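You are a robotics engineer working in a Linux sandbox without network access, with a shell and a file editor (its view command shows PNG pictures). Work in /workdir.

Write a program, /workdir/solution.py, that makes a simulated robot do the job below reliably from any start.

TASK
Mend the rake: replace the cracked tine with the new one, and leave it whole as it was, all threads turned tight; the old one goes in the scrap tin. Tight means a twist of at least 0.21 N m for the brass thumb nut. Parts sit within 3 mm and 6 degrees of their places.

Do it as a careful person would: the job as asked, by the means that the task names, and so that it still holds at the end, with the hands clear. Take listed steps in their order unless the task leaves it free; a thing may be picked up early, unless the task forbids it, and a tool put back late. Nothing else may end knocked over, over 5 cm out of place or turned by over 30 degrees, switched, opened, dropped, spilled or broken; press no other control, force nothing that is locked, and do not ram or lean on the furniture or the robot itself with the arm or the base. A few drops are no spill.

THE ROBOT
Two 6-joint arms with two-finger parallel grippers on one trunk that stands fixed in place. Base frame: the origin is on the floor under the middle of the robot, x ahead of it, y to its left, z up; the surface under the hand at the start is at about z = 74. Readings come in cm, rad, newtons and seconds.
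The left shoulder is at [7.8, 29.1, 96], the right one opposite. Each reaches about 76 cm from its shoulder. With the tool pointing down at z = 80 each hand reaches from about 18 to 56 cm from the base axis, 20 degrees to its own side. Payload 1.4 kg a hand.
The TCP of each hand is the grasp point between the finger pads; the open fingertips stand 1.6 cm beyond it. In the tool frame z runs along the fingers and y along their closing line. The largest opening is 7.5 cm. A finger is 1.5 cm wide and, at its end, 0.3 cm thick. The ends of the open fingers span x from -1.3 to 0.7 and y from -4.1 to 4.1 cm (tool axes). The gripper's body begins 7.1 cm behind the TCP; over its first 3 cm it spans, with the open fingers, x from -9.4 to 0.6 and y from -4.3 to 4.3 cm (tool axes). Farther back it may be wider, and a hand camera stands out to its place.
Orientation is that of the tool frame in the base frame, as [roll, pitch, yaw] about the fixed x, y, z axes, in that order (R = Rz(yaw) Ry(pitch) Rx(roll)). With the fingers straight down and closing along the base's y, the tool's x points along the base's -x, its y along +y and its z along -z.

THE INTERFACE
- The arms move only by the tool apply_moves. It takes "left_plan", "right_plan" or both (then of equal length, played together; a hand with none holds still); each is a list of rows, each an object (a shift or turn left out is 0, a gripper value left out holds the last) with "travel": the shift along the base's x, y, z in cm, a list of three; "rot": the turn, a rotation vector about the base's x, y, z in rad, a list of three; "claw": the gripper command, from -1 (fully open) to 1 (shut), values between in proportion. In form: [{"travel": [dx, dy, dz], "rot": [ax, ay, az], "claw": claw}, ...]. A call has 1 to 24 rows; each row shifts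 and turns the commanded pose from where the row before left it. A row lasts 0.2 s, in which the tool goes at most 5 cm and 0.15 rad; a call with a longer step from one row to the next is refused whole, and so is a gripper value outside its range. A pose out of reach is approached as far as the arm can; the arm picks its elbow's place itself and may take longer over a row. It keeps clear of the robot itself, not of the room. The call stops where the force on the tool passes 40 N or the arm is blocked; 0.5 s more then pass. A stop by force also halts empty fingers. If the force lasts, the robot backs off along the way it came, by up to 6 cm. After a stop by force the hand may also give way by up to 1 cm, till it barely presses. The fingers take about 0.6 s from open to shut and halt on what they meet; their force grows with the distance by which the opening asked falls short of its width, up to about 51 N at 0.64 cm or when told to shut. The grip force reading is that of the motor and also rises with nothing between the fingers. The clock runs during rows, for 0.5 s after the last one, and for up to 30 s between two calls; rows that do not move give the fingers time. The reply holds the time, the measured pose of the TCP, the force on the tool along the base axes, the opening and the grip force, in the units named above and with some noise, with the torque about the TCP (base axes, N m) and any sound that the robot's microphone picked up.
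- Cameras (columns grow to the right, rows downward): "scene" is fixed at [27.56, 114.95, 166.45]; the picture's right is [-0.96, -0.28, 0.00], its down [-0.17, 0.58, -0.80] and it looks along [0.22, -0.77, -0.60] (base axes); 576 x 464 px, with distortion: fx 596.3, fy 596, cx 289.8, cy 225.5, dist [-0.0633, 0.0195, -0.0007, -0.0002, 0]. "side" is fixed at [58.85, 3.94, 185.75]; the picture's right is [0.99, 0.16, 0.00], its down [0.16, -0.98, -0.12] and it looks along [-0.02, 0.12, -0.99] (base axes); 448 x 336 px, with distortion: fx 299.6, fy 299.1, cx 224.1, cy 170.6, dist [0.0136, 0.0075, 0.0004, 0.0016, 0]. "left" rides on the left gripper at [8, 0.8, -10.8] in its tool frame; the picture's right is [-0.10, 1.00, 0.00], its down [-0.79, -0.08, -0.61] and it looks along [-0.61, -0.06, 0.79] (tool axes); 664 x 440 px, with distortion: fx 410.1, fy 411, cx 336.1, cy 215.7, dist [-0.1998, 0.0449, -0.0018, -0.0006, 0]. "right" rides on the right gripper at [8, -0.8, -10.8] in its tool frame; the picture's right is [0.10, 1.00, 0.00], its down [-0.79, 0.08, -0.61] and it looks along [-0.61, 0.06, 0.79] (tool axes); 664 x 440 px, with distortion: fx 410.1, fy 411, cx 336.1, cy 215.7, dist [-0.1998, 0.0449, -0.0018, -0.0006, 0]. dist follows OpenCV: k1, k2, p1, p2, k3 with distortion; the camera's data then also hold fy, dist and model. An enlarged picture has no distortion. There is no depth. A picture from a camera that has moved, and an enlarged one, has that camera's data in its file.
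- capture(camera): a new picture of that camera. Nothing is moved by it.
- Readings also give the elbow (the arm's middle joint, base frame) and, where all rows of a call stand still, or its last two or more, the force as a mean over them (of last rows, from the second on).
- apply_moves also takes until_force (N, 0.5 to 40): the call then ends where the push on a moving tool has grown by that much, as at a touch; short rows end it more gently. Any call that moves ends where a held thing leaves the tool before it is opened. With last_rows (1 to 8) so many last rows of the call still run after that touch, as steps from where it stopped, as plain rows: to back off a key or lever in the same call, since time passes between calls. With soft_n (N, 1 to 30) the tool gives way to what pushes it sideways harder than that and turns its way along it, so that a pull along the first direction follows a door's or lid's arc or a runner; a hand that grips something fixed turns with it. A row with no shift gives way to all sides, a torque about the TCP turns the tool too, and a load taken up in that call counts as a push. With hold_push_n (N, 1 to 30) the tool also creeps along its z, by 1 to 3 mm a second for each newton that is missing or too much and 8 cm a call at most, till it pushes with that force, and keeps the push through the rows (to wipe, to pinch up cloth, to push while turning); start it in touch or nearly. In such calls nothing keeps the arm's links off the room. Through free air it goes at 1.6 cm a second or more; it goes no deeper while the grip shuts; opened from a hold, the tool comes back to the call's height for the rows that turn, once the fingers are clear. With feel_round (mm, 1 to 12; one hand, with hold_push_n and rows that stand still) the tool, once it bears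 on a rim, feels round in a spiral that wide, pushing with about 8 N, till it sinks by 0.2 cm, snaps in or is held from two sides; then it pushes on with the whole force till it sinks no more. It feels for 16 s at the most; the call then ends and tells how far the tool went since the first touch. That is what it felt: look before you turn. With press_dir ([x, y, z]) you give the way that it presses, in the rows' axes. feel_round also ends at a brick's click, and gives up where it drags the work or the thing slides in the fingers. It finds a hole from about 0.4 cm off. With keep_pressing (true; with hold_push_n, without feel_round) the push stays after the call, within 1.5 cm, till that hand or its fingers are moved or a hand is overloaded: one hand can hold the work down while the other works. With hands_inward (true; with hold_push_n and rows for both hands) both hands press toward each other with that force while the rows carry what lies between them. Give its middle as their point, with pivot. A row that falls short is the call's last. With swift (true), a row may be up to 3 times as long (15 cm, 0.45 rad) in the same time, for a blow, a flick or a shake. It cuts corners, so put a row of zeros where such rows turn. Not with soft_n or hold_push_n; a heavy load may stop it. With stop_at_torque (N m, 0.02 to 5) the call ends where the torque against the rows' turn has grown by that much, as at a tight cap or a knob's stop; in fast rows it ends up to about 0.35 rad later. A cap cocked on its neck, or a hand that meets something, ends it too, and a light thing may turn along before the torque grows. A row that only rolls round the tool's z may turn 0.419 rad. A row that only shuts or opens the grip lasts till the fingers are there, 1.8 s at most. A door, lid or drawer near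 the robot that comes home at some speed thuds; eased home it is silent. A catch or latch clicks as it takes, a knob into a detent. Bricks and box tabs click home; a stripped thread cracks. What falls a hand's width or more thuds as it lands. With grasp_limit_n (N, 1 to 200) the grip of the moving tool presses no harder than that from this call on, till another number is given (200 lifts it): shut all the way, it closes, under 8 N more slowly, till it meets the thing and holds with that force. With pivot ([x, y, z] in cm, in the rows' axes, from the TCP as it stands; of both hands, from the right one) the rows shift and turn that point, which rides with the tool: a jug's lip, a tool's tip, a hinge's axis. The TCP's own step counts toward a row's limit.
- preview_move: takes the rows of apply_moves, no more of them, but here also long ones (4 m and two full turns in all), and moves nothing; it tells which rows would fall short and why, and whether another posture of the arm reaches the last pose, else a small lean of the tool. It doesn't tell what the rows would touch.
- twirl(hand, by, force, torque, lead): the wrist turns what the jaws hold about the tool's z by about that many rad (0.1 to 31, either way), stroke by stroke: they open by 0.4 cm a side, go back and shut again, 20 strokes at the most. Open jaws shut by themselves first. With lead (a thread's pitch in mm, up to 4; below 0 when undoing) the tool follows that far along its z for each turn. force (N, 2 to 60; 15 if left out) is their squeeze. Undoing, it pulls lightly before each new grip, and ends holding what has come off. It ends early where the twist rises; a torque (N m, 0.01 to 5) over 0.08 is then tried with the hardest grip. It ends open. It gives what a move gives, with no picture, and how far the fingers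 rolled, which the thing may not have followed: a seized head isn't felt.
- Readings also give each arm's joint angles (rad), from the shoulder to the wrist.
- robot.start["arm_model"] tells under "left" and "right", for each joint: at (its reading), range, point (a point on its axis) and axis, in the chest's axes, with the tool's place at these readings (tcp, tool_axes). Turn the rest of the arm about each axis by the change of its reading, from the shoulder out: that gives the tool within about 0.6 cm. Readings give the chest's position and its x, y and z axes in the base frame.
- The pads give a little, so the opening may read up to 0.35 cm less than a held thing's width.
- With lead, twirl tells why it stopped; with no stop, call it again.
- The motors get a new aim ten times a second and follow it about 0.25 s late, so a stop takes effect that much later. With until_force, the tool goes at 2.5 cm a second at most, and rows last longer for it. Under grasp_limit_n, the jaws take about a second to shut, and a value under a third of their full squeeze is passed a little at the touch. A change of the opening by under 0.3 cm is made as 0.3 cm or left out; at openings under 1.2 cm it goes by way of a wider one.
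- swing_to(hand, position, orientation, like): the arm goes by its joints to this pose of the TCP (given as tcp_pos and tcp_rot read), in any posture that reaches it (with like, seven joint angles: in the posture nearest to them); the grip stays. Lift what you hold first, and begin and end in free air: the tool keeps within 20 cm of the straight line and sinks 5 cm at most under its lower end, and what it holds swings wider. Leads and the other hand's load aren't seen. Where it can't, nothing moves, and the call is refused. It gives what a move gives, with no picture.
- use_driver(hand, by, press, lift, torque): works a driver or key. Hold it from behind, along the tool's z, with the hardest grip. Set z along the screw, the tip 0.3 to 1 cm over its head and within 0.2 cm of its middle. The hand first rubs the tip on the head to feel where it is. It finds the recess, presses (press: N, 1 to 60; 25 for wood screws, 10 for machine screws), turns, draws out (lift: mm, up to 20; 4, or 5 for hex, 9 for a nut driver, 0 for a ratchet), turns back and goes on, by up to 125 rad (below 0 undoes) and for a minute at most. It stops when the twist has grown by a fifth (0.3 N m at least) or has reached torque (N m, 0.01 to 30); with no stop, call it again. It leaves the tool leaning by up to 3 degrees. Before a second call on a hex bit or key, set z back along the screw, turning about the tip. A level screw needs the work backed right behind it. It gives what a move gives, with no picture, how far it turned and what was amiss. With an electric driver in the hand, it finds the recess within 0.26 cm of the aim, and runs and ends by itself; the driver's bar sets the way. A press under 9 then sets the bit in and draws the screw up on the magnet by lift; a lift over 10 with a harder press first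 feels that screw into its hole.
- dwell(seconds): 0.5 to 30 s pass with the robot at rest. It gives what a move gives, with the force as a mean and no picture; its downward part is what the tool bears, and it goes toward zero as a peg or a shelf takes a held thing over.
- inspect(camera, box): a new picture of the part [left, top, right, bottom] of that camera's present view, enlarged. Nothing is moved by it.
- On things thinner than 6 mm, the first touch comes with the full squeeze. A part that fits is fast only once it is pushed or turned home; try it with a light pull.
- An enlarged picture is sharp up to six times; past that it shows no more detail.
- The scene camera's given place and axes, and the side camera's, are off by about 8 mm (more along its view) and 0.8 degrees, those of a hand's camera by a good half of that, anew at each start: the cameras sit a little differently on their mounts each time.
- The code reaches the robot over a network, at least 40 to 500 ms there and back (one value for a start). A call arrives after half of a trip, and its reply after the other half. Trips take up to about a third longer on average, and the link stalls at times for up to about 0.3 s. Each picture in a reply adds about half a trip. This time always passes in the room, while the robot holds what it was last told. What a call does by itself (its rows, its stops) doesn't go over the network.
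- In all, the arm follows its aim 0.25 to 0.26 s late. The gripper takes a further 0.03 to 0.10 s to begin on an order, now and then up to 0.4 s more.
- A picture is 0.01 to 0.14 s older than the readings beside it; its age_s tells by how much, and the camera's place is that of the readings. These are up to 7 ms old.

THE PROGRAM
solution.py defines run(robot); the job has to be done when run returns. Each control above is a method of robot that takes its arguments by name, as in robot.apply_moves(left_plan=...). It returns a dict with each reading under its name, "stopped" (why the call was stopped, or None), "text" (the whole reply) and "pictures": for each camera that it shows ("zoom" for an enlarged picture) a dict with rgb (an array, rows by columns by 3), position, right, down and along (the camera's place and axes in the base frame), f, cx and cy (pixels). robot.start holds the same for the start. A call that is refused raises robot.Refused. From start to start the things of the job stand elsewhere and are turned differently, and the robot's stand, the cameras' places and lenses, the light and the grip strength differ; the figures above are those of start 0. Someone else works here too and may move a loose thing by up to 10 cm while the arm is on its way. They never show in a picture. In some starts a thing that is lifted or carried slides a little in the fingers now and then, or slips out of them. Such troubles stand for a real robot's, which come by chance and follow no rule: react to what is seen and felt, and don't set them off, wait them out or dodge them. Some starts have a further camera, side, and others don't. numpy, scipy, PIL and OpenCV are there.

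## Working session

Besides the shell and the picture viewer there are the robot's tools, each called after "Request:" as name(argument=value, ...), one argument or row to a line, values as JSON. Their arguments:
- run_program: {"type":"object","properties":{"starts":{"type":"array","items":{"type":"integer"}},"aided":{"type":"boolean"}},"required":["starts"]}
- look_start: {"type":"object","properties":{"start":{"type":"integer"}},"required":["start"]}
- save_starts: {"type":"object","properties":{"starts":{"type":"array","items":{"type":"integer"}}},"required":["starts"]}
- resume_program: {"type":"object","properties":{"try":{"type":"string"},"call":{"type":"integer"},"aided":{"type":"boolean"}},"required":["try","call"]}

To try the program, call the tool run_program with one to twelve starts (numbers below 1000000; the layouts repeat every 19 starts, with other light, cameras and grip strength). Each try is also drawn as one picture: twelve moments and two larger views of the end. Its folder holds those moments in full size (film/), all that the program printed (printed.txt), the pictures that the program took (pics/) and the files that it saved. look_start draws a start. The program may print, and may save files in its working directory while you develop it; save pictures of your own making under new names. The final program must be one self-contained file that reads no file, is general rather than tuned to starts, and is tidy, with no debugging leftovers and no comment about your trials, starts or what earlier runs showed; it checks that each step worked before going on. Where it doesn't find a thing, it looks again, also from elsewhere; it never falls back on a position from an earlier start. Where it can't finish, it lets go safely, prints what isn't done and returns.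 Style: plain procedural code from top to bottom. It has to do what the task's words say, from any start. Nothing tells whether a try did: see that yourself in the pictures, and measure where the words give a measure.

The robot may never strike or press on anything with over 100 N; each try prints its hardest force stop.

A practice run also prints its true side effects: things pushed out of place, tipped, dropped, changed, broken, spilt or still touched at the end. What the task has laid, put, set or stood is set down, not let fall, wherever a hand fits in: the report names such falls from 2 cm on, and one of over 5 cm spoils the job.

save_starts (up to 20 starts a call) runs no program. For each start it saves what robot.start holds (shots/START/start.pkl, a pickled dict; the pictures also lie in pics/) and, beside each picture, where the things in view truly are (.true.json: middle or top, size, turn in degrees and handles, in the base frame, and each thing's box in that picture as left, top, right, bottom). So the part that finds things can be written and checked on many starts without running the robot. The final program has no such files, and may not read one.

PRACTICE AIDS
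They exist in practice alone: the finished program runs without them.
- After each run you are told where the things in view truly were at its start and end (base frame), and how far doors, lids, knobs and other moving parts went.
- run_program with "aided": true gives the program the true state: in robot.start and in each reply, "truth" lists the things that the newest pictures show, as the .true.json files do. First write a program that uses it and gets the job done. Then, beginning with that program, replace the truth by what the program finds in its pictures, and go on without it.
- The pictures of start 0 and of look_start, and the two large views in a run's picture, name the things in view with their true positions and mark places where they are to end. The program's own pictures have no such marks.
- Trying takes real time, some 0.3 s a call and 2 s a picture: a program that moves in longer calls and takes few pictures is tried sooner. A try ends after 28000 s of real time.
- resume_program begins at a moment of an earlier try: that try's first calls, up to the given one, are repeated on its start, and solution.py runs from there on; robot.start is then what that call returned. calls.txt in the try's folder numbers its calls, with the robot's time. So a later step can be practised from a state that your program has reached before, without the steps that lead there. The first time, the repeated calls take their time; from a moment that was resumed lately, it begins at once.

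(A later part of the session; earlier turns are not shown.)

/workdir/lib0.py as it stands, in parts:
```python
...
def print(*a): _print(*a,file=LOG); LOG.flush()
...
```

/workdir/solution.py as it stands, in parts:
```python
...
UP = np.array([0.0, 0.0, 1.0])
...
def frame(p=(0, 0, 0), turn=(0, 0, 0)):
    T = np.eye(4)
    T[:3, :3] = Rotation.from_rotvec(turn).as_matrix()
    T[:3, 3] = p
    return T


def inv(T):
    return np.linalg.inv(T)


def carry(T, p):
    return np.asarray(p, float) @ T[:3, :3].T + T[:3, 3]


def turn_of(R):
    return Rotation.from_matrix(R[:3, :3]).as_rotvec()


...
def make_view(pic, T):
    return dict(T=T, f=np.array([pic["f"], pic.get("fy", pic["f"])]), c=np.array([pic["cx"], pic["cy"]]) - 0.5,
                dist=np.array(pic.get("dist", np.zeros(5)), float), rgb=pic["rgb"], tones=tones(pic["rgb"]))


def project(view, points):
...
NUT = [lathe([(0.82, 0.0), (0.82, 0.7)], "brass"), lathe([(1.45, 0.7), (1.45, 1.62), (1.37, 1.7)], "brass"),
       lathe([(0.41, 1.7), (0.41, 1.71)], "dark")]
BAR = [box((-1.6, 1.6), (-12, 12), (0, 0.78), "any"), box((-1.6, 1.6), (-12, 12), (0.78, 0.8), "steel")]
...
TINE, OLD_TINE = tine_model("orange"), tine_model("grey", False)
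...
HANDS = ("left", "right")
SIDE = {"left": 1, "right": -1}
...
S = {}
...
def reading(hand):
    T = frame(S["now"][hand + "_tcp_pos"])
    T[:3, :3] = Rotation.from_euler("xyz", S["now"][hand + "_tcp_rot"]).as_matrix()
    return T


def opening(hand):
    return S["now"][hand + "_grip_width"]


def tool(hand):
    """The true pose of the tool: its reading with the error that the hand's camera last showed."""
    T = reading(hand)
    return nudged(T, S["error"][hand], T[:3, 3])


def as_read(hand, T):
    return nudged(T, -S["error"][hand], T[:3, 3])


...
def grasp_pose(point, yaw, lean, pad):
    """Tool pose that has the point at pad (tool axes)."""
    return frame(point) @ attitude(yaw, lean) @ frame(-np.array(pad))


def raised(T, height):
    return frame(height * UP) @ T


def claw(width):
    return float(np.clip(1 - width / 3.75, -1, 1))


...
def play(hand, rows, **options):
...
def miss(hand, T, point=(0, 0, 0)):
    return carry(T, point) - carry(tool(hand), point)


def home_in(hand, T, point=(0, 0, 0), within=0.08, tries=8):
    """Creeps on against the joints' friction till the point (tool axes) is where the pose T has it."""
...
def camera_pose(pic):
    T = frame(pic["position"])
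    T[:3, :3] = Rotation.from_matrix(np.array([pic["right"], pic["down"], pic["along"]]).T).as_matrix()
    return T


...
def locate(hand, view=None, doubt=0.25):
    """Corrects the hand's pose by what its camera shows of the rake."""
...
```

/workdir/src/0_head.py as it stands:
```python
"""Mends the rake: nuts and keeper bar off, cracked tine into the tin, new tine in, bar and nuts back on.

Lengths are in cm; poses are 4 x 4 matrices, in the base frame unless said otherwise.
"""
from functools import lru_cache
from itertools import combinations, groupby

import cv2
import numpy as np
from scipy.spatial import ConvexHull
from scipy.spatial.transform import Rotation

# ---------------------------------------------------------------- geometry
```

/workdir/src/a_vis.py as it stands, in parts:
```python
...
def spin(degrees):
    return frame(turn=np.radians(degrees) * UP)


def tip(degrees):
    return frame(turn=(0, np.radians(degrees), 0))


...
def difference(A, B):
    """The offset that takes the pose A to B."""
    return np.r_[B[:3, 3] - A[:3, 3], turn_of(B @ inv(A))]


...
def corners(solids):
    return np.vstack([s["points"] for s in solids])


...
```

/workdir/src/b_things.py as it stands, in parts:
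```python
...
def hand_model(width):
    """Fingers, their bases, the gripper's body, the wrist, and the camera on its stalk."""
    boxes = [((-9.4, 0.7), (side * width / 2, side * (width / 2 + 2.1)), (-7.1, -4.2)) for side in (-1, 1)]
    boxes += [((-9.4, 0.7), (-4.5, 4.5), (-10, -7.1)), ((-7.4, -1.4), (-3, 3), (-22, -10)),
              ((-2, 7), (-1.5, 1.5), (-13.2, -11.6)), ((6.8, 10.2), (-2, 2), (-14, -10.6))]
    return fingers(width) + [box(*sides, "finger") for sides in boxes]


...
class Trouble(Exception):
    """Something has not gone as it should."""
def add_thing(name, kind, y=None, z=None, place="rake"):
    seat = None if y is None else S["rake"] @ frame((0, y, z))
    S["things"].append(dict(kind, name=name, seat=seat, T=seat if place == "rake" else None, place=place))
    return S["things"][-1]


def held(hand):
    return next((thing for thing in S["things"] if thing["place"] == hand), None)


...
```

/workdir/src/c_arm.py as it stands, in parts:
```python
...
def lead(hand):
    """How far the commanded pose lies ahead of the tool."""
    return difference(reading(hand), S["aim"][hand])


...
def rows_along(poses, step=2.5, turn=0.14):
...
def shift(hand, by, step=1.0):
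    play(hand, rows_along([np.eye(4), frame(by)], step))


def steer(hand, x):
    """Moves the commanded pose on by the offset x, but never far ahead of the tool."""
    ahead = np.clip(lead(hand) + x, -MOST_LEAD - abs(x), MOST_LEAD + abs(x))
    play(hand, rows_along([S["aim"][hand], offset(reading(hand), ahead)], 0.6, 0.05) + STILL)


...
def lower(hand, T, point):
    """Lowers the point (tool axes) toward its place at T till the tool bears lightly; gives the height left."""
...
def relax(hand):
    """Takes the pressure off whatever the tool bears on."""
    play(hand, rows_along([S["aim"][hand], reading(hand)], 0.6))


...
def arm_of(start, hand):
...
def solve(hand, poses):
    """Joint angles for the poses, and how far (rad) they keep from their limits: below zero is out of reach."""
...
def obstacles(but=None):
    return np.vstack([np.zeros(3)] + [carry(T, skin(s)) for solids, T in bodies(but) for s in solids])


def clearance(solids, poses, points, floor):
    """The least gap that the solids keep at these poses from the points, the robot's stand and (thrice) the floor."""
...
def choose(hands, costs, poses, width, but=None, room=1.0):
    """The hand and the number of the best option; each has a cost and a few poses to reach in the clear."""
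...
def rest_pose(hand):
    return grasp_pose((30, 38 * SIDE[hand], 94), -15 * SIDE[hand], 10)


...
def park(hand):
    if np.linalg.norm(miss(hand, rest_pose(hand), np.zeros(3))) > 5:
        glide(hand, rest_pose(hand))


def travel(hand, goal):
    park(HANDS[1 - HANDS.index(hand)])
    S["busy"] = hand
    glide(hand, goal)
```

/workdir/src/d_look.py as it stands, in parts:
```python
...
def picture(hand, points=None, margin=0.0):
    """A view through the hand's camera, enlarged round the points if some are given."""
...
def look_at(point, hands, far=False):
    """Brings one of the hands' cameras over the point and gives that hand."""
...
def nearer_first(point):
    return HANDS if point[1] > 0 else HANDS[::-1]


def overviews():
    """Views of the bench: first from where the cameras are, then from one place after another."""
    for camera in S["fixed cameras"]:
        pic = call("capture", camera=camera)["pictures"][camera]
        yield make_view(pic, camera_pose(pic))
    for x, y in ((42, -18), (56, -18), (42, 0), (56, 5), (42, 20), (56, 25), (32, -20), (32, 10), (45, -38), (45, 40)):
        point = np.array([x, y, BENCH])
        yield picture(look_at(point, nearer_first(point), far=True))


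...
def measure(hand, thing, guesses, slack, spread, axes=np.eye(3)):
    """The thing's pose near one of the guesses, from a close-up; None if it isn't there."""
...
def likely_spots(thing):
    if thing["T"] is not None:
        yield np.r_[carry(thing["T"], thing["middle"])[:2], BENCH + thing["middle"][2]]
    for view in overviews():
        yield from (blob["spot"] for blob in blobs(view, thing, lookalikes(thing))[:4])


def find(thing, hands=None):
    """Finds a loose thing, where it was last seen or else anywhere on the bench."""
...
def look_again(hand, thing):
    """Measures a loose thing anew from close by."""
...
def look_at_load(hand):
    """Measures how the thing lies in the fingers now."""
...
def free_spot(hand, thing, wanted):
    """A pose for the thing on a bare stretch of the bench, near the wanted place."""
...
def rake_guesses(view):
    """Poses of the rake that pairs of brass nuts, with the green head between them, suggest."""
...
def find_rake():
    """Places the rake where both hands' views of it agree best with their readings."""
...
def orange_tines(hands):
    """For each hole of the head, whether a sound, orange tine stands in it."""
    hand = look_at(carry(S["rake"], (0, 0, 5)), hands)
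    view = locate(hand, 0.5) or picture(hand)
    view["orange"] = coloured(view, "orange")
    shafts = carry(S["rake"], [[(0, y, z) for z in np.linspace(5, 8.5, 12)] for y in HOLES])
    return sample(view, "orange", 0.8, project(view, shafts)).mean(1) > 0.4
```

```bash
cd /workdir && cat > src/e_job.py <<'EOF'


# ---------------------------------------------------------------- taking and placing

def reach_for(hand, thing, way, back):
    """Brings the open fingers round the thing. way is the tool's pose in its axes, back where the tool comes from."""
    play(hand, [claw(thing["open"])])
    travel(hand, frame(back) @ thing["T"] @ way)
    locate(hand, 0.4)
    look_again(hand, thing)
    goal = thing["T"] @ way
    home_in(hand, frame(back) @ goal, within=0.15, tries=5)
    shift(hand, -back, 0.7)
    home_in(hand, goal)
    show(hand, 'reached', thing['name'], miss(hand, goal, np.zeros(3)), off_truth(thing))  #DBG


def check_grip(hand, thing):
    if abs(opening(hand) - thing["width"]) > 0.4:
        thing["place"] = "lost"
        play(hand, [claw(thing["open"])])
        raise Trouble("the fingers missed the %s" % thing["name"])


def lift(hand, height):
    """Raises the tool straight up, in steps that make good what the load pulls it aside."""
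    goal = raised(tool(hand), height)
    for _ in range(int(height) + 6):
        x = difference(tool(hand), goal)
        if x[2] < 0.25:
            return
        steer(hand, np.r_[0.8 * x[:2], min(1.0, x[2] + 0.15), 0.5 * x[3:]])
        show(hand, '  lift', x[:3], np.degrees(x[3:]), off_truth(held(hand)))  #DBG
    raise Trouble("the %s does not come up" % held(hand)["name"])


def take(thing, ways, hands, height, goals=(), along_fingers=False):
    """Picks the thing up by that height, in the cheapest of the ways that also lets it be brought to the goals."""
    backs = [-4.5 * (thing["T"] @ way)[:3, 2] if along_fingers else 3 * UP for cost, way in ways]
    options = [[T @ way for T in (thing["T"], frame(back) @ thing["T"], raised(thing["T"], height), *goals)]
               for (cost, way), back in zip(ways, backs)]
    hand, n = choose(hands, [cost for cost, way in ways], options, thing["open"], thing, 0.45)
    dbg('take', thing['name'], hand, angles(options[n][0]))  #DBG
    reach_for(hand, thing, ways[n][1], backs[n])
    play(hand, [claw(thing["shut"])], grasp_limit_n=200)
    check_grip(hand, thing)
    thing.update(place=hand, grip=inv(tool(hand)) @ thing["T"])
    thing["grip"][1, 3] -= carry(thing["grip"], thing["middle"])[1]
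    lift(hand, height)


def let_go(hand, place, back):
    thing = held(hand)
    relax(hand)
    thing.update(place=place, T=tool(hand) @ thing["grip"])
    show(hand, 'letting go', off_truth(thing))  #DBG
    play(hand, [claw(thing["open"])])
    shift(hand, back)
    look_again(hand, thing)
    show(hand, 'let go', off_truth(thing))  #DBG


def best_heading(hand, T, *asides):
    """The pose T for the hand's round load, turned about the upright as suits the hand best."""
    thing = held(hand)
    turned = [T @ spin(angle) for angle in range(0, 360, 10)]
    options = [[frame(aside) @ A @ inv(thing["grip"]) for aside in (np.zeros(3), *asides)] for A in turned]
    costs = [np.linalg.norm(turn_of(poses[0] @ inv(tool(hand)))) for poses in options]
    return turned[choose([hand], costs, options, thing["open"], thing, 0.8)[1]]


def put_down(hand, T):
    thing = held(hand)
    if thing["round"]:
        T = best_heading(hand, T, 3 * UP)
    travel(hand, raised(T, 3) @ inv(thing["grip"]))
    look_at_load(hand)
    lower(hand, T @ inv(thing["grip"]), carry(thing["grip"], thing["middle"]))
    let_go(hand, "loose", 3.5 * UP)


def in_front(by):
    return -by * S["rake"][:3, 0]


def line_up(hand, T, height, front, angle=0.02):
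    """Brings the load to that height over its pose T on the rake, by way of a place in front of it."""
    thing = held(hand)
    travel(hand, frame(in_front(front) + height * UP) @ T @ inv(thing["grip"]))
    for aside in (in_front(front), np.zeros(3)):
        if not locate(hand, 0.4) and aside.any():
            raise Trouble("the hand's camera does not make out the rake")
        if not look_at_load(hand):
            raise Trouble("the hand's camera does not make out the %s" % thing["name"])
        show(hand, 'line up', off_truth(thing))  #DBG
        home_in(hand, frame(aside + height * UP) @ T @ inv(thing["grip"]), thing["grip"][:3, 3], angle=angle)
        if aside.any():
            shift(hand, -aside)
    show(hand, 'lined up', miss(hand, raised(T, height) @ inv(thing['grip']), thing['grip'][:3, 3]), off_truth(thing))  #DBG


def sink_in(hand, T):
    """Lowers the load to its pose T, stirring it where it catches; tells whether it got there."""
    thing = held(hand)
    goal, foot = T @ inv(thing["grip"]), thing["grip"][:3, 3]
    for radius in (0.25, 0.4, 0.55, None):
        left = lower(hand, goal, foot)
        show(hand, 'sunk', left, miss(hand, goal, foot), off_truth(thing))  #DBG
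        if left < 0.4 or radius is None:
            return left < 0.4
        ring = [frame((radius * np.cos(a), radius * np.sin(a), 0)) for a in np.linspace(0, 2 * np.pi, 19)]
        play(hand, rows_along([np.eye(4), *ring, np.eye(4)]) + STILL)


def off_seat(thing):
    """How far the thing's middle is from its place on the rake: sideways and upward."""
    way = carry(thing["T"], thing["middle"]) - carry(thing["seat"], thing["middle"])
    return np.linalg.norm(way[:2]), way[2]


# ---------------------------------------------------------------- the nuts

def nut_way(yaw, lean):
    return grasp_pose((0, 0, 1.2), yaw, lean, (-0.2, 0, 1.1))


def sweep(hand, nut, way):
    """The longest run of headings through which the hand, holding it that way, can turn the nut on its stud."""
    yaws = np.arange(-140, 141, 7)
    poses = np.array([nut["seat"] @ spin(yaw) @ way for yaw in yaws])
    margins, points = np.minimum(solve(hand, poses)[1], solve(hand, raised(poses, 3))[1]), obstacles(nut)
    good = {yaw: margin > 0.1 and clearance(hand_model(nut["open"]), [raised(T, 0.3)], points, BENCH) > 0.3
            for yaw, T, margin in zip(yaws, poses, margins)}
    run = max((list(run) for fine, run in groupby(yaws, good.get) if fine), key=len, default=[])
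    spare = max(0, len(run) - 17) // 2
    return run[spare:len(run) - spare]


def plan_strokes(nut):
    """The hand, its lean and its headings for turning the nut."""
    plans = [(hand, lean, sweep(hand, nut, nut_way(0, lean))) for hand in HANDS for lean in (20, 25, 30)]
    hand, lean, yaws = max(plans, key=lambda plan: len(plan[2]) - plan[1] / 4)
    dbg('strokes', hand, lean, yaws[0], yaws[-1])  #DBG
    if len(yaws) < 6:
        raise Trouble("no hand can turn the %s" % nut["name"])
    return hand, lean, yaws


def stroke_rows(hand, nut, way, yaws):
    return rows_along(as_read(hand, [nut["T"] @ spin(yaw) @ way for yaw in yaws]))


def comes_up(hand):
    """Pulls lightly on what the fingers hold and tells whether it is free."""
    before, pull = reading(hand)[2, 3], (2.4 - lead(hand)[2]) * UP
    play(hand, rows_along([np.eye(4), frame(pull)], 0.7) + STILL)
    rise = reading(hand)[2, 3] - before
    dbg('     pull', rise)  #DBG
    if rise < 0.55:
        shift(hand, -pull)
    return rise >= 0.55


def gauge_nut(hand, nut):
    """Measures how high the nut stands on its stud."""
    locate(hand)
    T = measure(hand, nut, [nut["T"]], [0.06, 0.06, 0.4, 0.02, 0.02, 0.02], 0.5)
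    if T is None:
        nut["place"] = "lost"
        raise Trouble("the %s is not on its stud" % nut["name"])
    nut["T"] = raised(nut["seat"], max(0, T[2, 3] - nut["seat"][2, 3]))
    dbg('   gauge', T[:3, 3] - nut['seat'][:3, 3], off_truth(nut))  #DBG


def unscrew(nut):
    hand, lean, yaws = plan_strokes(nut)
    way = nut_way(0, lean)
    nut["T"] = raised(nut["seat"], off_seat(nut)[1])
    reach_for(hand, nut, nut_way(yaws[0], lean), 3 * UP)
    for n in range(60):
        if n % 4 == 0:
            gauge_nut(hand, nut)
        home_in(hand, nut["T"] @ spin(yaws[0]) @ way, within=0.15, angle=0.05, tries=3)
        grip = inv(tool(hand)) @ nut["T"]
        play(hand, [claw(nut["shut"])] + stroke_rows(hand, nut, way, yaws), grasp_limit_n=200)
        check_grip(hand, nut)
        show(hand, ' stroke %d' % n, off_truth(nut))  #DBG
        if off_seat(nut)[1] > 0.4 and comes_up(hand):
            nut.update(place=hand, grip=grip)
            lift(hand, max(0.5, BENCH + STUD_TOP + 1.2 - (tool(hand) @ grip)[2, 3]))
            return
        play(hand, [claw(nut["open"])] + stroke_rows(hand, nut, way, yaws[::-1]) + STILL)
    raise Trouble("the %s does not come off" % nut["name"])


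def take_nut_off(nut):
    if nut["place"] == "rake":
        hand = plan_strokes(nut)[0]
        nut["spot"] = free_spot(hand, nut, nut["seat"][:3, 3] + in_front(9) - NUT_SEAT * UP)
        unscrew(nut)
    if nut["place"] in HANDS:
        put_down(nut["place"], nut["spot"])


def start_thread(hand, nut):
    """Sets the held nut on its stud and turns it till a pull shows that the thread has taken."""
    way = inv(nut["grip"])
    way = spin(np.degrees(np.arctan2(way[0, 1], way[1, 1]))) @ way
    nut["grip"], yaws = inv(way), sweep(hand, nut, way)[::-1]
    T = raised(nut["seat"], STUD_TOP - NUT_SEAT - 0.3)
    line_up(hand, T @ spin(yaws[0]), 1.1, 3)
    left = lower(hand, T @ spin(yaws[0]) @ inv(nut["grip"]), nut["grip"][:3, 3])
    show(hand, 'on stud', left, off_truth(nut))  #DBG
    nut["T"] = T
    play(hand, stroke_rows(hand, nut, inv(nut["grip"]), yaws) + STILL)
    show(hand, 'turned', off_truth(nut))  #DBG
    if comes_up(hand):
        raise Trouble("the thread of the %s has not taken" % nut["name"])
    let_go(hand, "rake", 3 * UP)


def screw_down(nut):
    hand, lean, yaws = plan_strokes(nut)
    way, yaws = nut_way(0, lean), yaws[::-1]
    nut["T"] = raised(nut["seat"], off_seat(nut)[1])
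    reach_for(hand, nut, nut_way(yaws[0], lean), 3 * UP)
    for n in range(60):
        if n % 3 == 0:
            gauge_nut(hand, nut)
        start = nut["T"] @ spin(yaws[0]) @ way
        home_in(hand, start, within=0.15, angle=0.05, tries=3)
        ahead = lead(hand)
        play(hand, [claw(nut["shut"])], grasp_limit_n=200)
        check_grip(hand, nut)
        stopped = play(hand, stroke_rows(hand, nut, way, yaws), stop_at_torque=0.28)["stopped"]
        show(hand, ' stroke %d' % n, off_truth(nut))  #DBG
        if stopped:
            play(hand, [claw(nut["open"])])
            shift(hand, 3 * UP)
            return
        play(hand, [claw(nut["open"])] + stroke_rows(hand, nut, way, yaws[::-1]) + STILL)
    raise Trouble("the %s does not get tight" % nut["name"])


def put_nut_on(nut):
    if nut["place"] == "loose":
        hand, lean, yaws = plan_strokes(nut)
        take(nut, [(abs(yaw) / 90, nut_way(yaw, lean)) for yaw in range(-180, 180, 10)], [hand], 2.5)
    if nut["place"] in HANDS:
        start_thread(nut["place"], nut)
    screw_down(nut)


# ---------------------------------------------------------------- the keeper bar

def take_bar(bar, goal, height):
    ways = [(abs(lean - 25) / 10, grasp_pose(bar["middle"], yaw, lean, (0, 0, 1.25)))
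            for yaw in (-90, 90) for lean in range(10, 50, 5)]
    take(bar, ways, HANDS, height, [goal, raised(goal, 3), raised(bar["seat"], 7.5)])


def take_bar_off(bar):
    if bar["place"] == "rake":
        bar["spot"] = free_spot("left", bar, carry(S["rake"], (-14, 10, 0)))
        take_bar(bar, bar["spot"], 7.3 - off_seat(bar)[1])
    if bar["place"] in HANDS:
        put_down(bar["place"], bar["spot"])


def put_bar_on(bar):
    if bar["place"] == "loose":
        take_bar(bar, bar["seat"], 3)
    hand = bar["place"]
    line_up(hand, bar["seat"], 7.2, 5, 0.008)
    sink_in(hand, bar["seat"])
    let_go(hand, "rake", 7 * UP)
    if off_seat(bar)[1] > 0.3:
        raise Trouble("the keeper bar is not down on its seat")


# ---------------------------------------------------------------- the tines

def take_tine(tine):
    ways = [(abs(lean - 45) / 10, grasp_pose((0, 0, 4.8), yaw, lean, (-0.3, 0, 0.6)))
            for yaw in range(0, 360, 10) for lean in (30, 37, 45, 52, 60)]
    take(tine, ways, HANDS[::-1], 2.3, along_fingers=True)


def lay_in_tin(hand, tin):
    """Lays the held tine on the floor of the tin, as flat as the hand can reach it."""
    tine, poses, costs = held(hand), [], []
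    for heading in (-20, 0, 20, 160, 180, 200):
        for tilt in (88, 78, 68, 58, 45, 30):
            for angle in range(0, 360, 20):
                R = spin(heading) @ tip(tilt) @ spin(angle)
                points = carry(R, corners(tine["model"]))
                poses.append(frame(np.r_[-carry(R, (0, 0, 4))[:2], 0.4 - points[:, 2].min()]) @ R)
                costs.append((90 - tilt) / 10)
    options = [[raised(tin["T"] @ T, height) @ inv(tine["grip"]) for height in (0, 5)] for T in poses]
    n = choose([hand], costs, options, tine["open"], tine, 1.0)[1]
    dbg('lay', costs[n], angles(options[n][0]))  #DBG
    travel(hand, options[n][1])
    look_again(hand, tin)
    look_at_load(hand)
    goal = tin["T"] @ poses[n] @ inv(tine["grip"])
    home_in(hand, raised(goal, 4.5), within=0.25, angle=0.05, tries=4)
    lower(hand, goal, carry(tine["grip"], tine["middle"]))
    relax(hand)
    tine.update(place="loose", T=tool(hand) @ tine["grip"])
    show(hand, 'laying', off_truth(tine))  #DBG
    play(hand, [claw(tine["open"])] + STILL)
    shift(hand, 6 * UP)


def scrap(tine, tin):
    if tine["place"] not in HANDS:
        take_tine(tine)
    lay_in_tin(tine["place"], tin)
    find(tine)
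    if (np.abs(carry(inv(tin["T"]) @ tine["T"], tine["middle"])) > (7, 4, 3)).any():
        raise Trouble("the cracked tine is not in the tin")


def set_tine(tine):
    if tine["place"] == "loose":
        take_tine(tine)
    hand = tine["place"]
    T = best_heading(hand, tine["seat"], 2 * UP, 2 * UP + in_front(4.5))
    line_up(hand, T, 2.0, 4.5)
    if not sink_in(hand, T):
        raise Trouble("the tine does not go into its hole")
    let_go(hand, "rake", -4.5 * tool(hand)[:3, 2])


# ---------------------------------------------------------------- the job

def survey():
    S["rake"], S["things"] = None, []
    find_rake()
    S["bar"] = add_thing("keeper bar", BAR, 0, BAR_SEAT)
    S["nuts"] = [add_thing(name, NUT, y, NUT_SEAT) for name, y in zip(("right nut", "left nut"), STUDS)]
    tines = [add_thing("tine", TINE, y, TINE_SEAT) for y in HOLES]
    cracked = np.flatnonzero(~orange_tines(HANDS[::-1]))
    if len(cracked) != 1:
        raise Trouble("it is not clear which tine is cracked")
    S["cracked tine"] = tines[cracked[0]]
    S["cracked tine"].update(CRACKED_TINE, name="cracked tine")
    S["new tine"] = add_thing("new tine", TINE, HOLES[cracked[0]], TINE_SEAT, "lost")
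    S["tin"] = add_thing("scrap tin", TIN, place="lost")
    find(S["new tine"])
    find(S["tin"])
    dbg('surveyed', [(t['name'], off_truth(t)) for t in S['things'][-2:]])  #DBG


def back_off():
    hand = S["busy"]
    shift(hand, 4 * UP)


def attempt(step):
    for _ in range(4):
        try:
            for thing in S["things"]:
                if thing["place"] == "lost":
                    find(thing)
            step()
            return True
        except Trouble as trouble:
            S["trouble"] = trouble
            dbg('TROUBLE', trouble); on_trouble()  #DBG
            back_off()
    return False


def begin(robot):
    start = robot.start
    S.update(robot=robot, now=start, rake=None, things=[], busy="right", aim={}, error={}, arm={}, mount={},
             camera={}, lens={})
    S["fixed cameras"] = [camera for camera in start["pictures"] if camera not in HANDS]
    for hand in HANDS:
        pic = start["pictures"][hand]
        S["aim"][hand], S["error"][hand], S["arm"][hand] = reading(hand), np.zeros(6), arm_of(start, hand)
        S["mount"][hand] = S["camera"][hand] = inv(reading(hand)) @ camera_pose(pic)
        S["lens"][hand] = make_view(pic, np.eye(4))


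def run(robot):
    steps = [("find the rake, the new tine and the tin", survey),
             ("take the right nut off", lambda: take_nut_off(S["nuts"][0])),
             ("take the left nut off", lambda: take_nut_off(S["nuts"][1])),
             ("take the keeper bar off", lambda: take_bar_off(S["bar"])),
             ("put the cracked tine in the tin", lambda: scrap(S["cracked tine"], S["tin"])),
             ("set the new tine in", lambda: set_tine(S["new tine"])),
             ("put the keeper bar back", lambda: put_bar_on(S["bar"])),
             ("screw the left nut tight", lambda: put_nut_on(S["nuts"][1])),
             ("screw the right nut tight", lambda: put_nut_on(S["nuts"][0]))]
    if not resumed(robot):  #DBG
    	pass  #DBG
    begin(robot)
    for n, (what, step) in enumerate(steps):
        if skip_step(n, what): continue  #DBG
        if not attempt(step):
            print("Not done (%s): %s." % (S["trouble"], "; ".join(what for what, step in steps[n:])))
            break
    for hand in HANDS:
        park(hand)
EOF
python3 - <<'EOF'
p='/workdir/src/e_job.py'
s=open(p).read()
s=s.replace("    if not resumed(robot):  #DBG\n    \tpass  #DBG\n","")
open(p,'w').write(s)
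EOF
cat > src/z_dev.py <<'EOF'


# ---- development aids
import pickle, os, sys, time
np.set_printoptions(precision=2, suppress=True, linewidth=250)
LOG = open('log.txt', 'w')
def fmt(a):
    if isinstance(a, (float, np.floating)): return '%.2f' % a
    if isinstance(a, (list, tuple)): return '(' + ' '.join(fmt(x) for x in a) + ')'
    if isinstance(a, np.ndarray): return '[' + ' '.join('%.2f' % x for x in a.ravel()) + ']'
    return str(a)
def dbg(*a):
    print(' '.join(fmt(x) for x in a), file=LOG); LOG.flush()
CNT = [0]
def overlay(tag, view, found=None):
    CNT[0] += 1
    img = view['rgb'][..., ::-1].copy()
    if found is not None and 'rim' in found:
        u = project(view, carry(found['T'], found['rim']['at']))
        for p, m in zip(u, found['met']):
            cv2.circle(img, (int(p[0]*16), int(p[1]*16)), 12, (255,255,0) if m else (255,0,255), -1, cv2.LINE_AA, 4)
    cv2.imwrite('n%03d_%s.jpg' % (CNT[0], tag.replace(' ','_')), img)
    if found is not None:
        dbg('      [%d %s] share %.2f n %d x' % (CNT[0], tag, found['share'], found['count']), found['x'][:3], np.degrees(found['x'][3:]))
_fit = fit
SHOTS = []
def fit(view, solids, T0, *a, **k):
    found = _fit(view, solids, T0, *a, **k)
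    f = sys._getframe(1)
    while f.f_code.co_name in ('measure', '<listcomp>'): f = f.f_back
    overlay(f.f_code.co_name, view, found)
    if DEV.get('shots'):
        pickle.dump(dict(tag=f.f_code.co_name, solids=solids, T0=T0, args=a, T=found['T'], truth=S.get('truth'), view={k: view[k] for k in ('T','f','c','dist','rgb')}), open('s%03d.pkl' % CNT[0], 'wb'))
    return found
def save_map(rough, worst):
    CNT[0] += 1
    cv2.imwrite('n%03d_map.jpg' % CNT[0], np.vstack([cv2.applyColorMap(np.clip(m[::-1, ::-1]*600,0,255).astype(np.uint8), cv2.COLORMAP_JET) for m in (rough, worst)]))
def angles(T):
    return T[:3, 3], 'yaw', np.degrees(np.arctan2(-T[0, 1], T[1, 1])), 'lean', np.degrees(np.arccos(-T[2, 2]))
TRUE = {'right nut': ('brass thumb nut', .85), 'left nut': ('brass thumb nut', .85), 'new tine': ('tine', 4), 'tine': ('tine', 4), 'cracked tine': ('cracked tine', 4), 'keeper bar': ('keeper bar', .4), 'scrap tin': ('scrap tin', 1.5)}
def off_truth(thing):
    if not thing or not S.get('truth'): return ''
    name, z = TRUE[thing['name']]
    T = tool(thing['place']) @ thing['grip'] if thing['place'] in HANDS else thing['T']
    c = carry(T, (0, 0, z))
    ts = [t for t in S['truth'] if t['name'] == name]
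    if not ts: return 'unseen'
    t = min(ts, key=lambda t: np.linalg.norm(np.array(t['centre']) - c))
    if S.get('true rake') is not None and S['rake'] is not None:
        c = carry(S['true rake'] @ inv(S['rake']), c)
    return '{true %s yaw %s tilt %s err %s tilt %.0f age %d}' % (t['centre'], t['yaw'], t['tilt'], fmt(c - t['centre']), np.degrees(np.arccos(min(1, T[2, 2]))), S['calls'] - S['truth at'])
_call = call
def call(name, **k):
    r = _call(name, **k)
    S['calls'] = S.get('calls', 0) + 1
    if r.get('truth') and r.get('pictures'): S['truth'], S['truth at'] = r['truth'], S['calls']
    extra = [l for l in r['text'].split('\n') if 'left_tcp_pos' in r and not l.startswith(('left_','right_','chest','time_s','left joints','right joints', 'stops so far'))]
    if extra or r['stopped']: dbg('   call', S['calls'], name, r['stopped'], [e for e in extra if e != r['stopped']])
    return r
def show(hand, tag='', *more):
    r = S['now']
    if DEV.get('peek') and S.get('truth') and not tag.startswith('  '):
        pass
    dbg(tag, 'c%d t%.0f' % (S.get('calls',0), r['time_s']), tool(hand)[:3,3], 'lead', lead(hand)[:3], 'F', r[hand+'_contact_force'], 'Tz', r[hand+'_torque'][2], 'w', opening(hand), '%.0fN' % r[hand+'_finger_force'], *more)
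def keep():
    dbg('KEEP at call', S.get('calls', 0), 'cpu %.0f' % time.process_time())
    pickle.dump({k: v for k, v in S.items() if k not in ('robot', 'trouble')}, open('state%d.pkl' % S.get('calls', 0), 'wb'))
def on_trouble():
    keep()
_begin = begin
def begin(robot):
    if DEV.get('resume'):
        S.update(pickle.load(open('/workdir/runs/%s/state%d.pkl' % DEV['resume'], 'rb')))
        S['robot'] = robot
        for t in S['things']:
            kind = {'right nut': NUT, 'left nut': NUT, 'new tine': TINE, 'tine': TINE, 'cracked tine': CRACKED_TINE, 'keeper bar': BAR, 'scrap tin': TIN}[t['name']]
            t.update(kind)
        return
    _begin(robot)
    S['calls'] = 0
    if robot.start.get('truth'):
        S['truth'], S['truth at'] = robot.start['truth'], 0
        S['true rake'] = frame((49.5, [t for t in S['truth'] if t['name'] == 'keeper bar'][0]['centre'][1], 74))
def skip_step(n, what):
    if n < S.get('step', 0) or n >= DEV.get('until', 99):
        if n == DEV.get('until', 99): S['step'] = n; keep()
        return True
    S['step'] = n
    dbg('=====', what); keep()
    return False
EOF
cat > mk.sh <<'EOF'
#!/bin/bash
# ./mk.sh final | ./mk.sh "dict(resume=('015_start0',123), until=4, shots=1)" [extra.py]
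cd /workdir
if [ "$1" = final ]; then
  cat src/0_head.py src/[a-e]_*.py | grep -v '#DBG' > solution.py
else
  { cat src/0_head.py src/[a-e]_*.py src/z_dev.py $2; echo "DEV = ${1:-dict()}"; } > solution.py
fi
python3 -m py_compile solution.py && wc -l solution.py
EOF
chmod +x mk.sh; ./mk.sh final && cp solution.py lib.py && cat > t7.py <<'EOF'
from lib import *
import pickle,time
np.set_printoptions(precision=2,suppress=True,linewidth=200)
class R: Refused=KeyError
for s in (0,9,11):
    r=R(); r.start=pickle.load(open(f'shots/{s}/start.pkl','rb')); begin(r)
    y={0:5,9:-5,11:10}[s]
    S['rake']=frame((49.5,y,74))
    bar=add_thing('bar',BAR,0,BAR_SEAT); nuts=[add_thing('n',NUT,y,NUT_SEAT) for y in STUDS]; tines=[add_thing('t',TINE,y,TINE_SEAT) for y in HOLES]
    t=time.time()
    for h in HANDS: print(solve(h,[reading(h),rest_pose(h)]+[grasp_pose(carry(S['rake'],(x,y*SIDE[h],z)),yaw*SIDE[h],10) for x, y, z, yaw in ((-16, 21, 19, -40), (-12, 16, 22, -30), (-19, 12, 17, -20))])[1])
    for n in nuts:
        for h in HANDS:
            print(h,[(l,[int(a) for a in (lambda w:w[:1]+w[-1:])(sweep(h,n,nut_way(0,l)))]) for l in (15,20,25,30)])
    print(time.time()-t, len(obstacles()))
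for s in range(39):
    r=R(); r.start=pickle.load(open(f'shots/{s}/start.pkl','rb')); out=[]
    for c,pic in r.start['pictures'].items():
        v=make_view(pic,camera_pose(pic)); g=rake_guesses(v)
        out.append((c,[(T[:2,3].round(0).tolist(),int(np.degrees(turn_of(T)[2]))) for T in g[:2]]))
    print(s,out)
EOF
python3 t7.py
```

```text
1328 solution.py
[0.21 0.51 0.55 0.43 0.66]
[0.21 0.51 0.56 0.38 0.6 ]
left [(15, []), (20, [-77, -42]), (25, [-91, -49]), (30, [-21, 21])]
right [(15, [0, 112]), (20, [-7, 112]), (25, [-7, 105]), (30, [-7, 105])]
left [(15, [-112, 7]), (20, [-112, 7]), (25, [-105, 7]), (30, [-105, 7])]
right [(15, []), (20, []), (25, []), (30, [])]
0.6103830337524414 7816
[0.17 0.51 0.56 0.38 0.61]
[0.22 0.51 0.55 0.43 0.66]
left [(15, []), (20, []), (25, []), (30, [])]
right [(15, [-7, 112]), (20, [-7, 112]), (25, [-7, 105]), (30, [-7, 105])]
left [(15, [-112, 0]), (20, [-112, 7]), (25, [-105, 7]), (30, [-105, 7])]
right [(15, []), (20, [42, 77]), (25, [49, 91]), (30, [-21, 21])]
0.5519692897796631 7816
[0.22 0.51 0.54 0.43 0.66]
[0.17 0.51 0.54 0.33 0.55]
left [(15, [-105, -35]), (20, [-112, -42]), (25, [-112, -49]), (30, [-21, 42])]
right [(15, [-14, 98]), (20, [-14, 105]), (25, [-14, 105]), (30, [-14, 105])]
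left [(15, [-105, 7]), (20, [-105, 7]), (25, [-105, 14]), (30, [-105, 14])]
right [(15, []), (20, []), (25, []), (30, [])]
0.5819134712219238 7816
0 [('scene', []), ('right', []), ('left', []), ('side', [])]
1 [('scene', [([52.0, 7.0], 0)]), ('right', [([50.0, 6.0], -2)]), ('left', [([50.0, 3.0], 2)]), ('side', [])]
2 [('scene', [([49.0, 5.0], 0)]), ('right', [([51.0, 12.0], 0)]), ('left', []), ('side', [([50.0, 5.0], 0)])]
3 [('scene', [([49.0, 4.0], 0)]), ('right', []), ('left', []), ('side', [])]
4 [('scene', [([52.0, 8.0], 0)]), ('right', [([49.0, 2.0], 0)]), ('left', []), ('side', [([49.0, 5.0], 0)])]
5 [('scene', []), ('right', [([49.0, 4.0], 0)]), ('left', []), ('side', [])]
6 [('scene', []), ('right', [([50.0, 6.0], 1)]), ('left', []), ('side', [])]
7 [('scene', [([51.0, 7.0], 0)]), ('right', []), ('left', [([48.0, 7.0], -1)]), ('side', [([49.0, 5.0], 0)])]
8 [('scene', [([50.0, 7.0], -1)]), ('right', []), ('left', []), ('side', [([50.0, 4.0], 0)])]
9 [('scene', [([48.0, -4.0], -1)]), ('right', [([51.0, -4.0], 0)]), ('left', [([50.0, -7.0], 0)]), ('side', [])]
10 [('scene', [([47.0, 6.0], -1)]), ('right', [([51.0, 4.0], -2)]), ('left', [([49.0, 3.0], -1)]), ('side', [])]
11 [('scene', [([50.0, 10.0], 0)]), ('right', [([49.0, 10.0], 1)]), ('left', [([50.0, 9.0], -3)]), ('side', [([49.0, 10.0], 0)])]
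12 [('scene', [([48.0, -6.0], 1)]), ('right', [([52.0, -2.0], -4)]), ('left', []), ('side', [([49.0, -6.0], -1)])]
13 [('scene', []), ('right', []), ('left', [([50.0, 5.0], 1)]), ('side', [])]
14 [('scene', [([53.0, 5.0], -1)]), ('right', [([48.0, 4.0], 4)]), ('left', []), ('side', [])]
15 [('scene', [([49.0, 8.0], 0)]), ('right', [([50.0, 6.0], 0)]), ('left', [([47.0, 5.0], 2)]), ('side', [])]
16 [('scene', [([49.0, 7.0], 0)]), ('right', [([52.0, 10.0], 0)]), ('left', [([49.0, 5.0], 1)]), ('side', [])]
17 [('scene', [([51.0, 5.0], -2)]), ('right', [([50.0, 6.0], 0)]), ('left', [([49.0, 5.0], -4)]), ('side', [([50.0, 4.0], 0)])]
18 [('scene', []), ('right', []), ('left', []), ('side', [])]
19 [('scene', []), ('right', []), ('left', [([48.0, 7.0], -2)]), ('side', [])]
20 [('scene', [([51.0, 7.0], 0)]), ('right', [([50.0, 5.0], -2)]), ('left', []), ('side', [])]
21 [('scene', [([49.0, 5.0], 0)]), ('right', [([52.0, 10.0], 0)]), ('left', []), ('side', [])]
22 [('scene', [([47.0, 5.0], 0)]), ('right', []), ('left', []), ('side', [([50.0, 5.0], 1)])]
23 [('scene', [([49.0, 6.0], -3)]), ('right', [([49.0, 3.0], 0)]), ('left', [([49.0, 4.0], 1)]), ('side', [([49.0, 4.0], 0)])]
24 [('scene', [([48.0, 7.0], -1)]), ('right', [([49.0, 5.0], 1)]), ('left', []), ('side', [([49.0, 4.0], 0)])]
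25 [('scene', []), ('right', [([49.0, 7.0], 0)]), ('left', []), ('side', [])]
26 [('scene', []), ('right', []), ('left', []), ('side', [])]
27 [('scene', []), ('right', [([52.0, 7.0], -1)]), ('left', []), ('side', [])]
28 [('scene', [([49.0, -4.0], 0)]), ('right', [([50.0, -4.0], 0)]), ('left', []), ('side', [([50.0, -4.0], 0)])]
29 [('scene', []), ('right', []), ('left', [([49.0, 3.0], -2)]), ('side', [([48.0, 5.0], 0)])]
30 [('scene', []), ('right', [([48.0, 10.0], 2)]), ('left', []), ('side', [])]
31 [('scene', [([50.0, -4.0], 0)]), ('right', [([53.0, -2.0], -5)]), ('left', []), ('side', [])]
32 [('scene', [([48.0, 5.0], -1)]), ('right', [([52.0, 7.0], -1)]), ('left', [([50.0, 4.0], 1)]), ('side', [])]
33 [('scene', []), ('right', [([49.0, 5.0], 3)]), ('left', [([49.0, 5.0], -2)]), ('side', [])]
34 [('scene', [([48.0, 3.0], 0)]), ('right', [([50.0, 7.0], 1)]), ('left', []), ('side', [([50.0, 5.0], -1)])]
35 [('scene', [([47.0, 5.0], 0)]), ('right', [([52.0, 9.0], 0)]), ('left', [([48.0, 6.0], 0)]), ('side', [])]
36 [('scene', [([48.0, 5.0], 0)]), ('right', []), ('left', []), ('side', [([50.0, 5.0], -1)])]
37 [('scene', []), ('right', [([51.0, 7.0], 0)]), ('left', [([50.0, 8.0], 0)]), ('side', [([50.0, 5.0], 0)])]
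38 [('scene', [([50.0, 5.0], 0)]), ('right', [([50.0, 5.0], 1)]), ('left', [([49.0, 7.0], 0)]), ('side', [])]
```

```bash
cd /workdir && python3 - <<'EOF'
p='src/d_look.py'
s=open(p).read()
s=s.replace('''def overviews():
    """Views of the bench: first from where the cameras are, then from one place after another."""
    for camera in S["fixed cameras"]:
        pic = call("capture", camera=camera)["pictures"][camera]
        yield make_view(pic, camera_pose(pic))
    for x, y in ((42, -18), (56, -18), (42, 0), (56, 5), (42, 20), (56, 25), (32, -20), (32, 10), (45, -38), (45, 40)):
        point = np.array([x, y, BENCH])
        yield picture(look_at(point, nearer_first(point), far=True))
''','''def overviews(near):
    """Views of the bench: first from where the cameras are, then from one place after another."""
    yield picture(S["busy"])
    for camera in S["fixed cameras"]:
        pic = call("capture", camera=camera)["pictures"][camera]
        yield make_view(pic, camera_pose(pic))
    points = [np.array([x, y, BENCH]) for x in (32, 44, 56) for y in (-28, -10, 10, 28)]
    for point in sorted(points, key=lambda point: np.linalg.norm(point - near)):
        try:
            hand = look_at(point, nearer_first(point), far=True)
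        except Trouble:
            continue
        yield picture(hand)
''')
s=s.replace('''    if thing["T"] is not None:
        yield np.r_[carry(thing["T"], thing["middle"])[:2], BENCH + thing["middle"][2]]
    for view in overviews():
''','''    near = S["rake"][:3, 3]
    if thing["T"] is not None:
        near = np.r_[carry(thing["T"], thing["middle"])[:2], BENCH + thing["middle"][2]]
        yield near
    for view in overviews(near):
''')
s=s.replace("    for view in overviews():\n        for guess","    for view in overviews((45, 0, BENCH)):\n        for guess")
open(p,'w').write(s)
EOF
./mk.sh "dict(shots=1)"; wc -l src/*
```

```text
1448 solution.py
   14 src/0_head.py
  310 src/a_vis.py
   96 src/b_things.py
  244 src/c_arm.py
  289 src/d_look.py
  404 src/e_job.py
   90 src/z_dev.py
 1447 total
```

Request:
run_program(
  starts=[1],
  aided=true,
)

```text
start 1: the program ran to its end; ended at 1053 s after 527 calls; force stops 0; side effects: rake tine4 is still touched; picture: runs/016_start1/film.png
truly, at the start (base frame, cm): tine middle [49.5, 10.6, 79.8], turned -90.0 degrees; tine middle [49.5, 7.8, 79.8], turned -90.0 degrees; tine middle [49.5, 5.0, 79.8], turned -90.0 degrees; tine middle [38.9, -9.7, 78.8], turned -79.0 degrees; tine middle [49.5, -0.6, 79.8], turned -90.0 degrees; keeper bar middle [49.5, 5.0, 77.9], turned -90.0 degrees; brass thumb nut middle [49.5, 15.0, 79.1], turned -90.0 degrees; brass thumb nut middle [49.5, -5.0, 79.1], turned -90.0 degrees; cracked tine middle [49.5, 2.2, 79.8], turned -90.0 degrees; rake scrap top [58.5, -21.0, 74.4], turned -90.0 degrees; tine block middle [40.3, -17.1, 75.0], turned -79.0 degrees; scrap tin middle [58.5, -21.0, 75.5], turned -90.0 degrees; bar rest middle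 [48.5, 35.0, 74.7], turned -90.0 degrees
truly, at the end (base frame, cm): tine middle [49.5, 10.6, 79.8], turned -88.0 degrees; tine middle [49.5, 7.8, 79.8], turned -89.0 degrees; tine middle [49.5, 5.0, 79.8], turned -89.0 degrees; tine middle [29.8, -37.5, 93.9], turned -86.0 degrees; tine middle [49.5, -0.7, 79.8], turned -92.0 degrees; keeper bar middle [35.1, 15.1, 74.4], turned -90.0 degrees; brass thumb nut middle [40.8, 14.8, 74.8], turned 5.0 degrees; brass thumb nut middle [40.8, -1.6, 74.8], turned -20.0 degrees; cracked tine middle [61.3, -20.3, 75.1], turned -170.0 degrees; rake scrap top [58.6, -21.1, 74.4], turned -90.0 degrees; bar rest middle [48.5, 35.0, 74.7], turned -90.0 degrees; tine block middle [40.1, -17.1, 75.0], turned -79.0 degrees; scrap tin middle [58.6, -21.1, 75.5], turned -90.0 degrees
Not done (the tine does not go into its hole): set the new tine in; put the keeper bar back; screw the left nut tight; screw the right nut tight.
```

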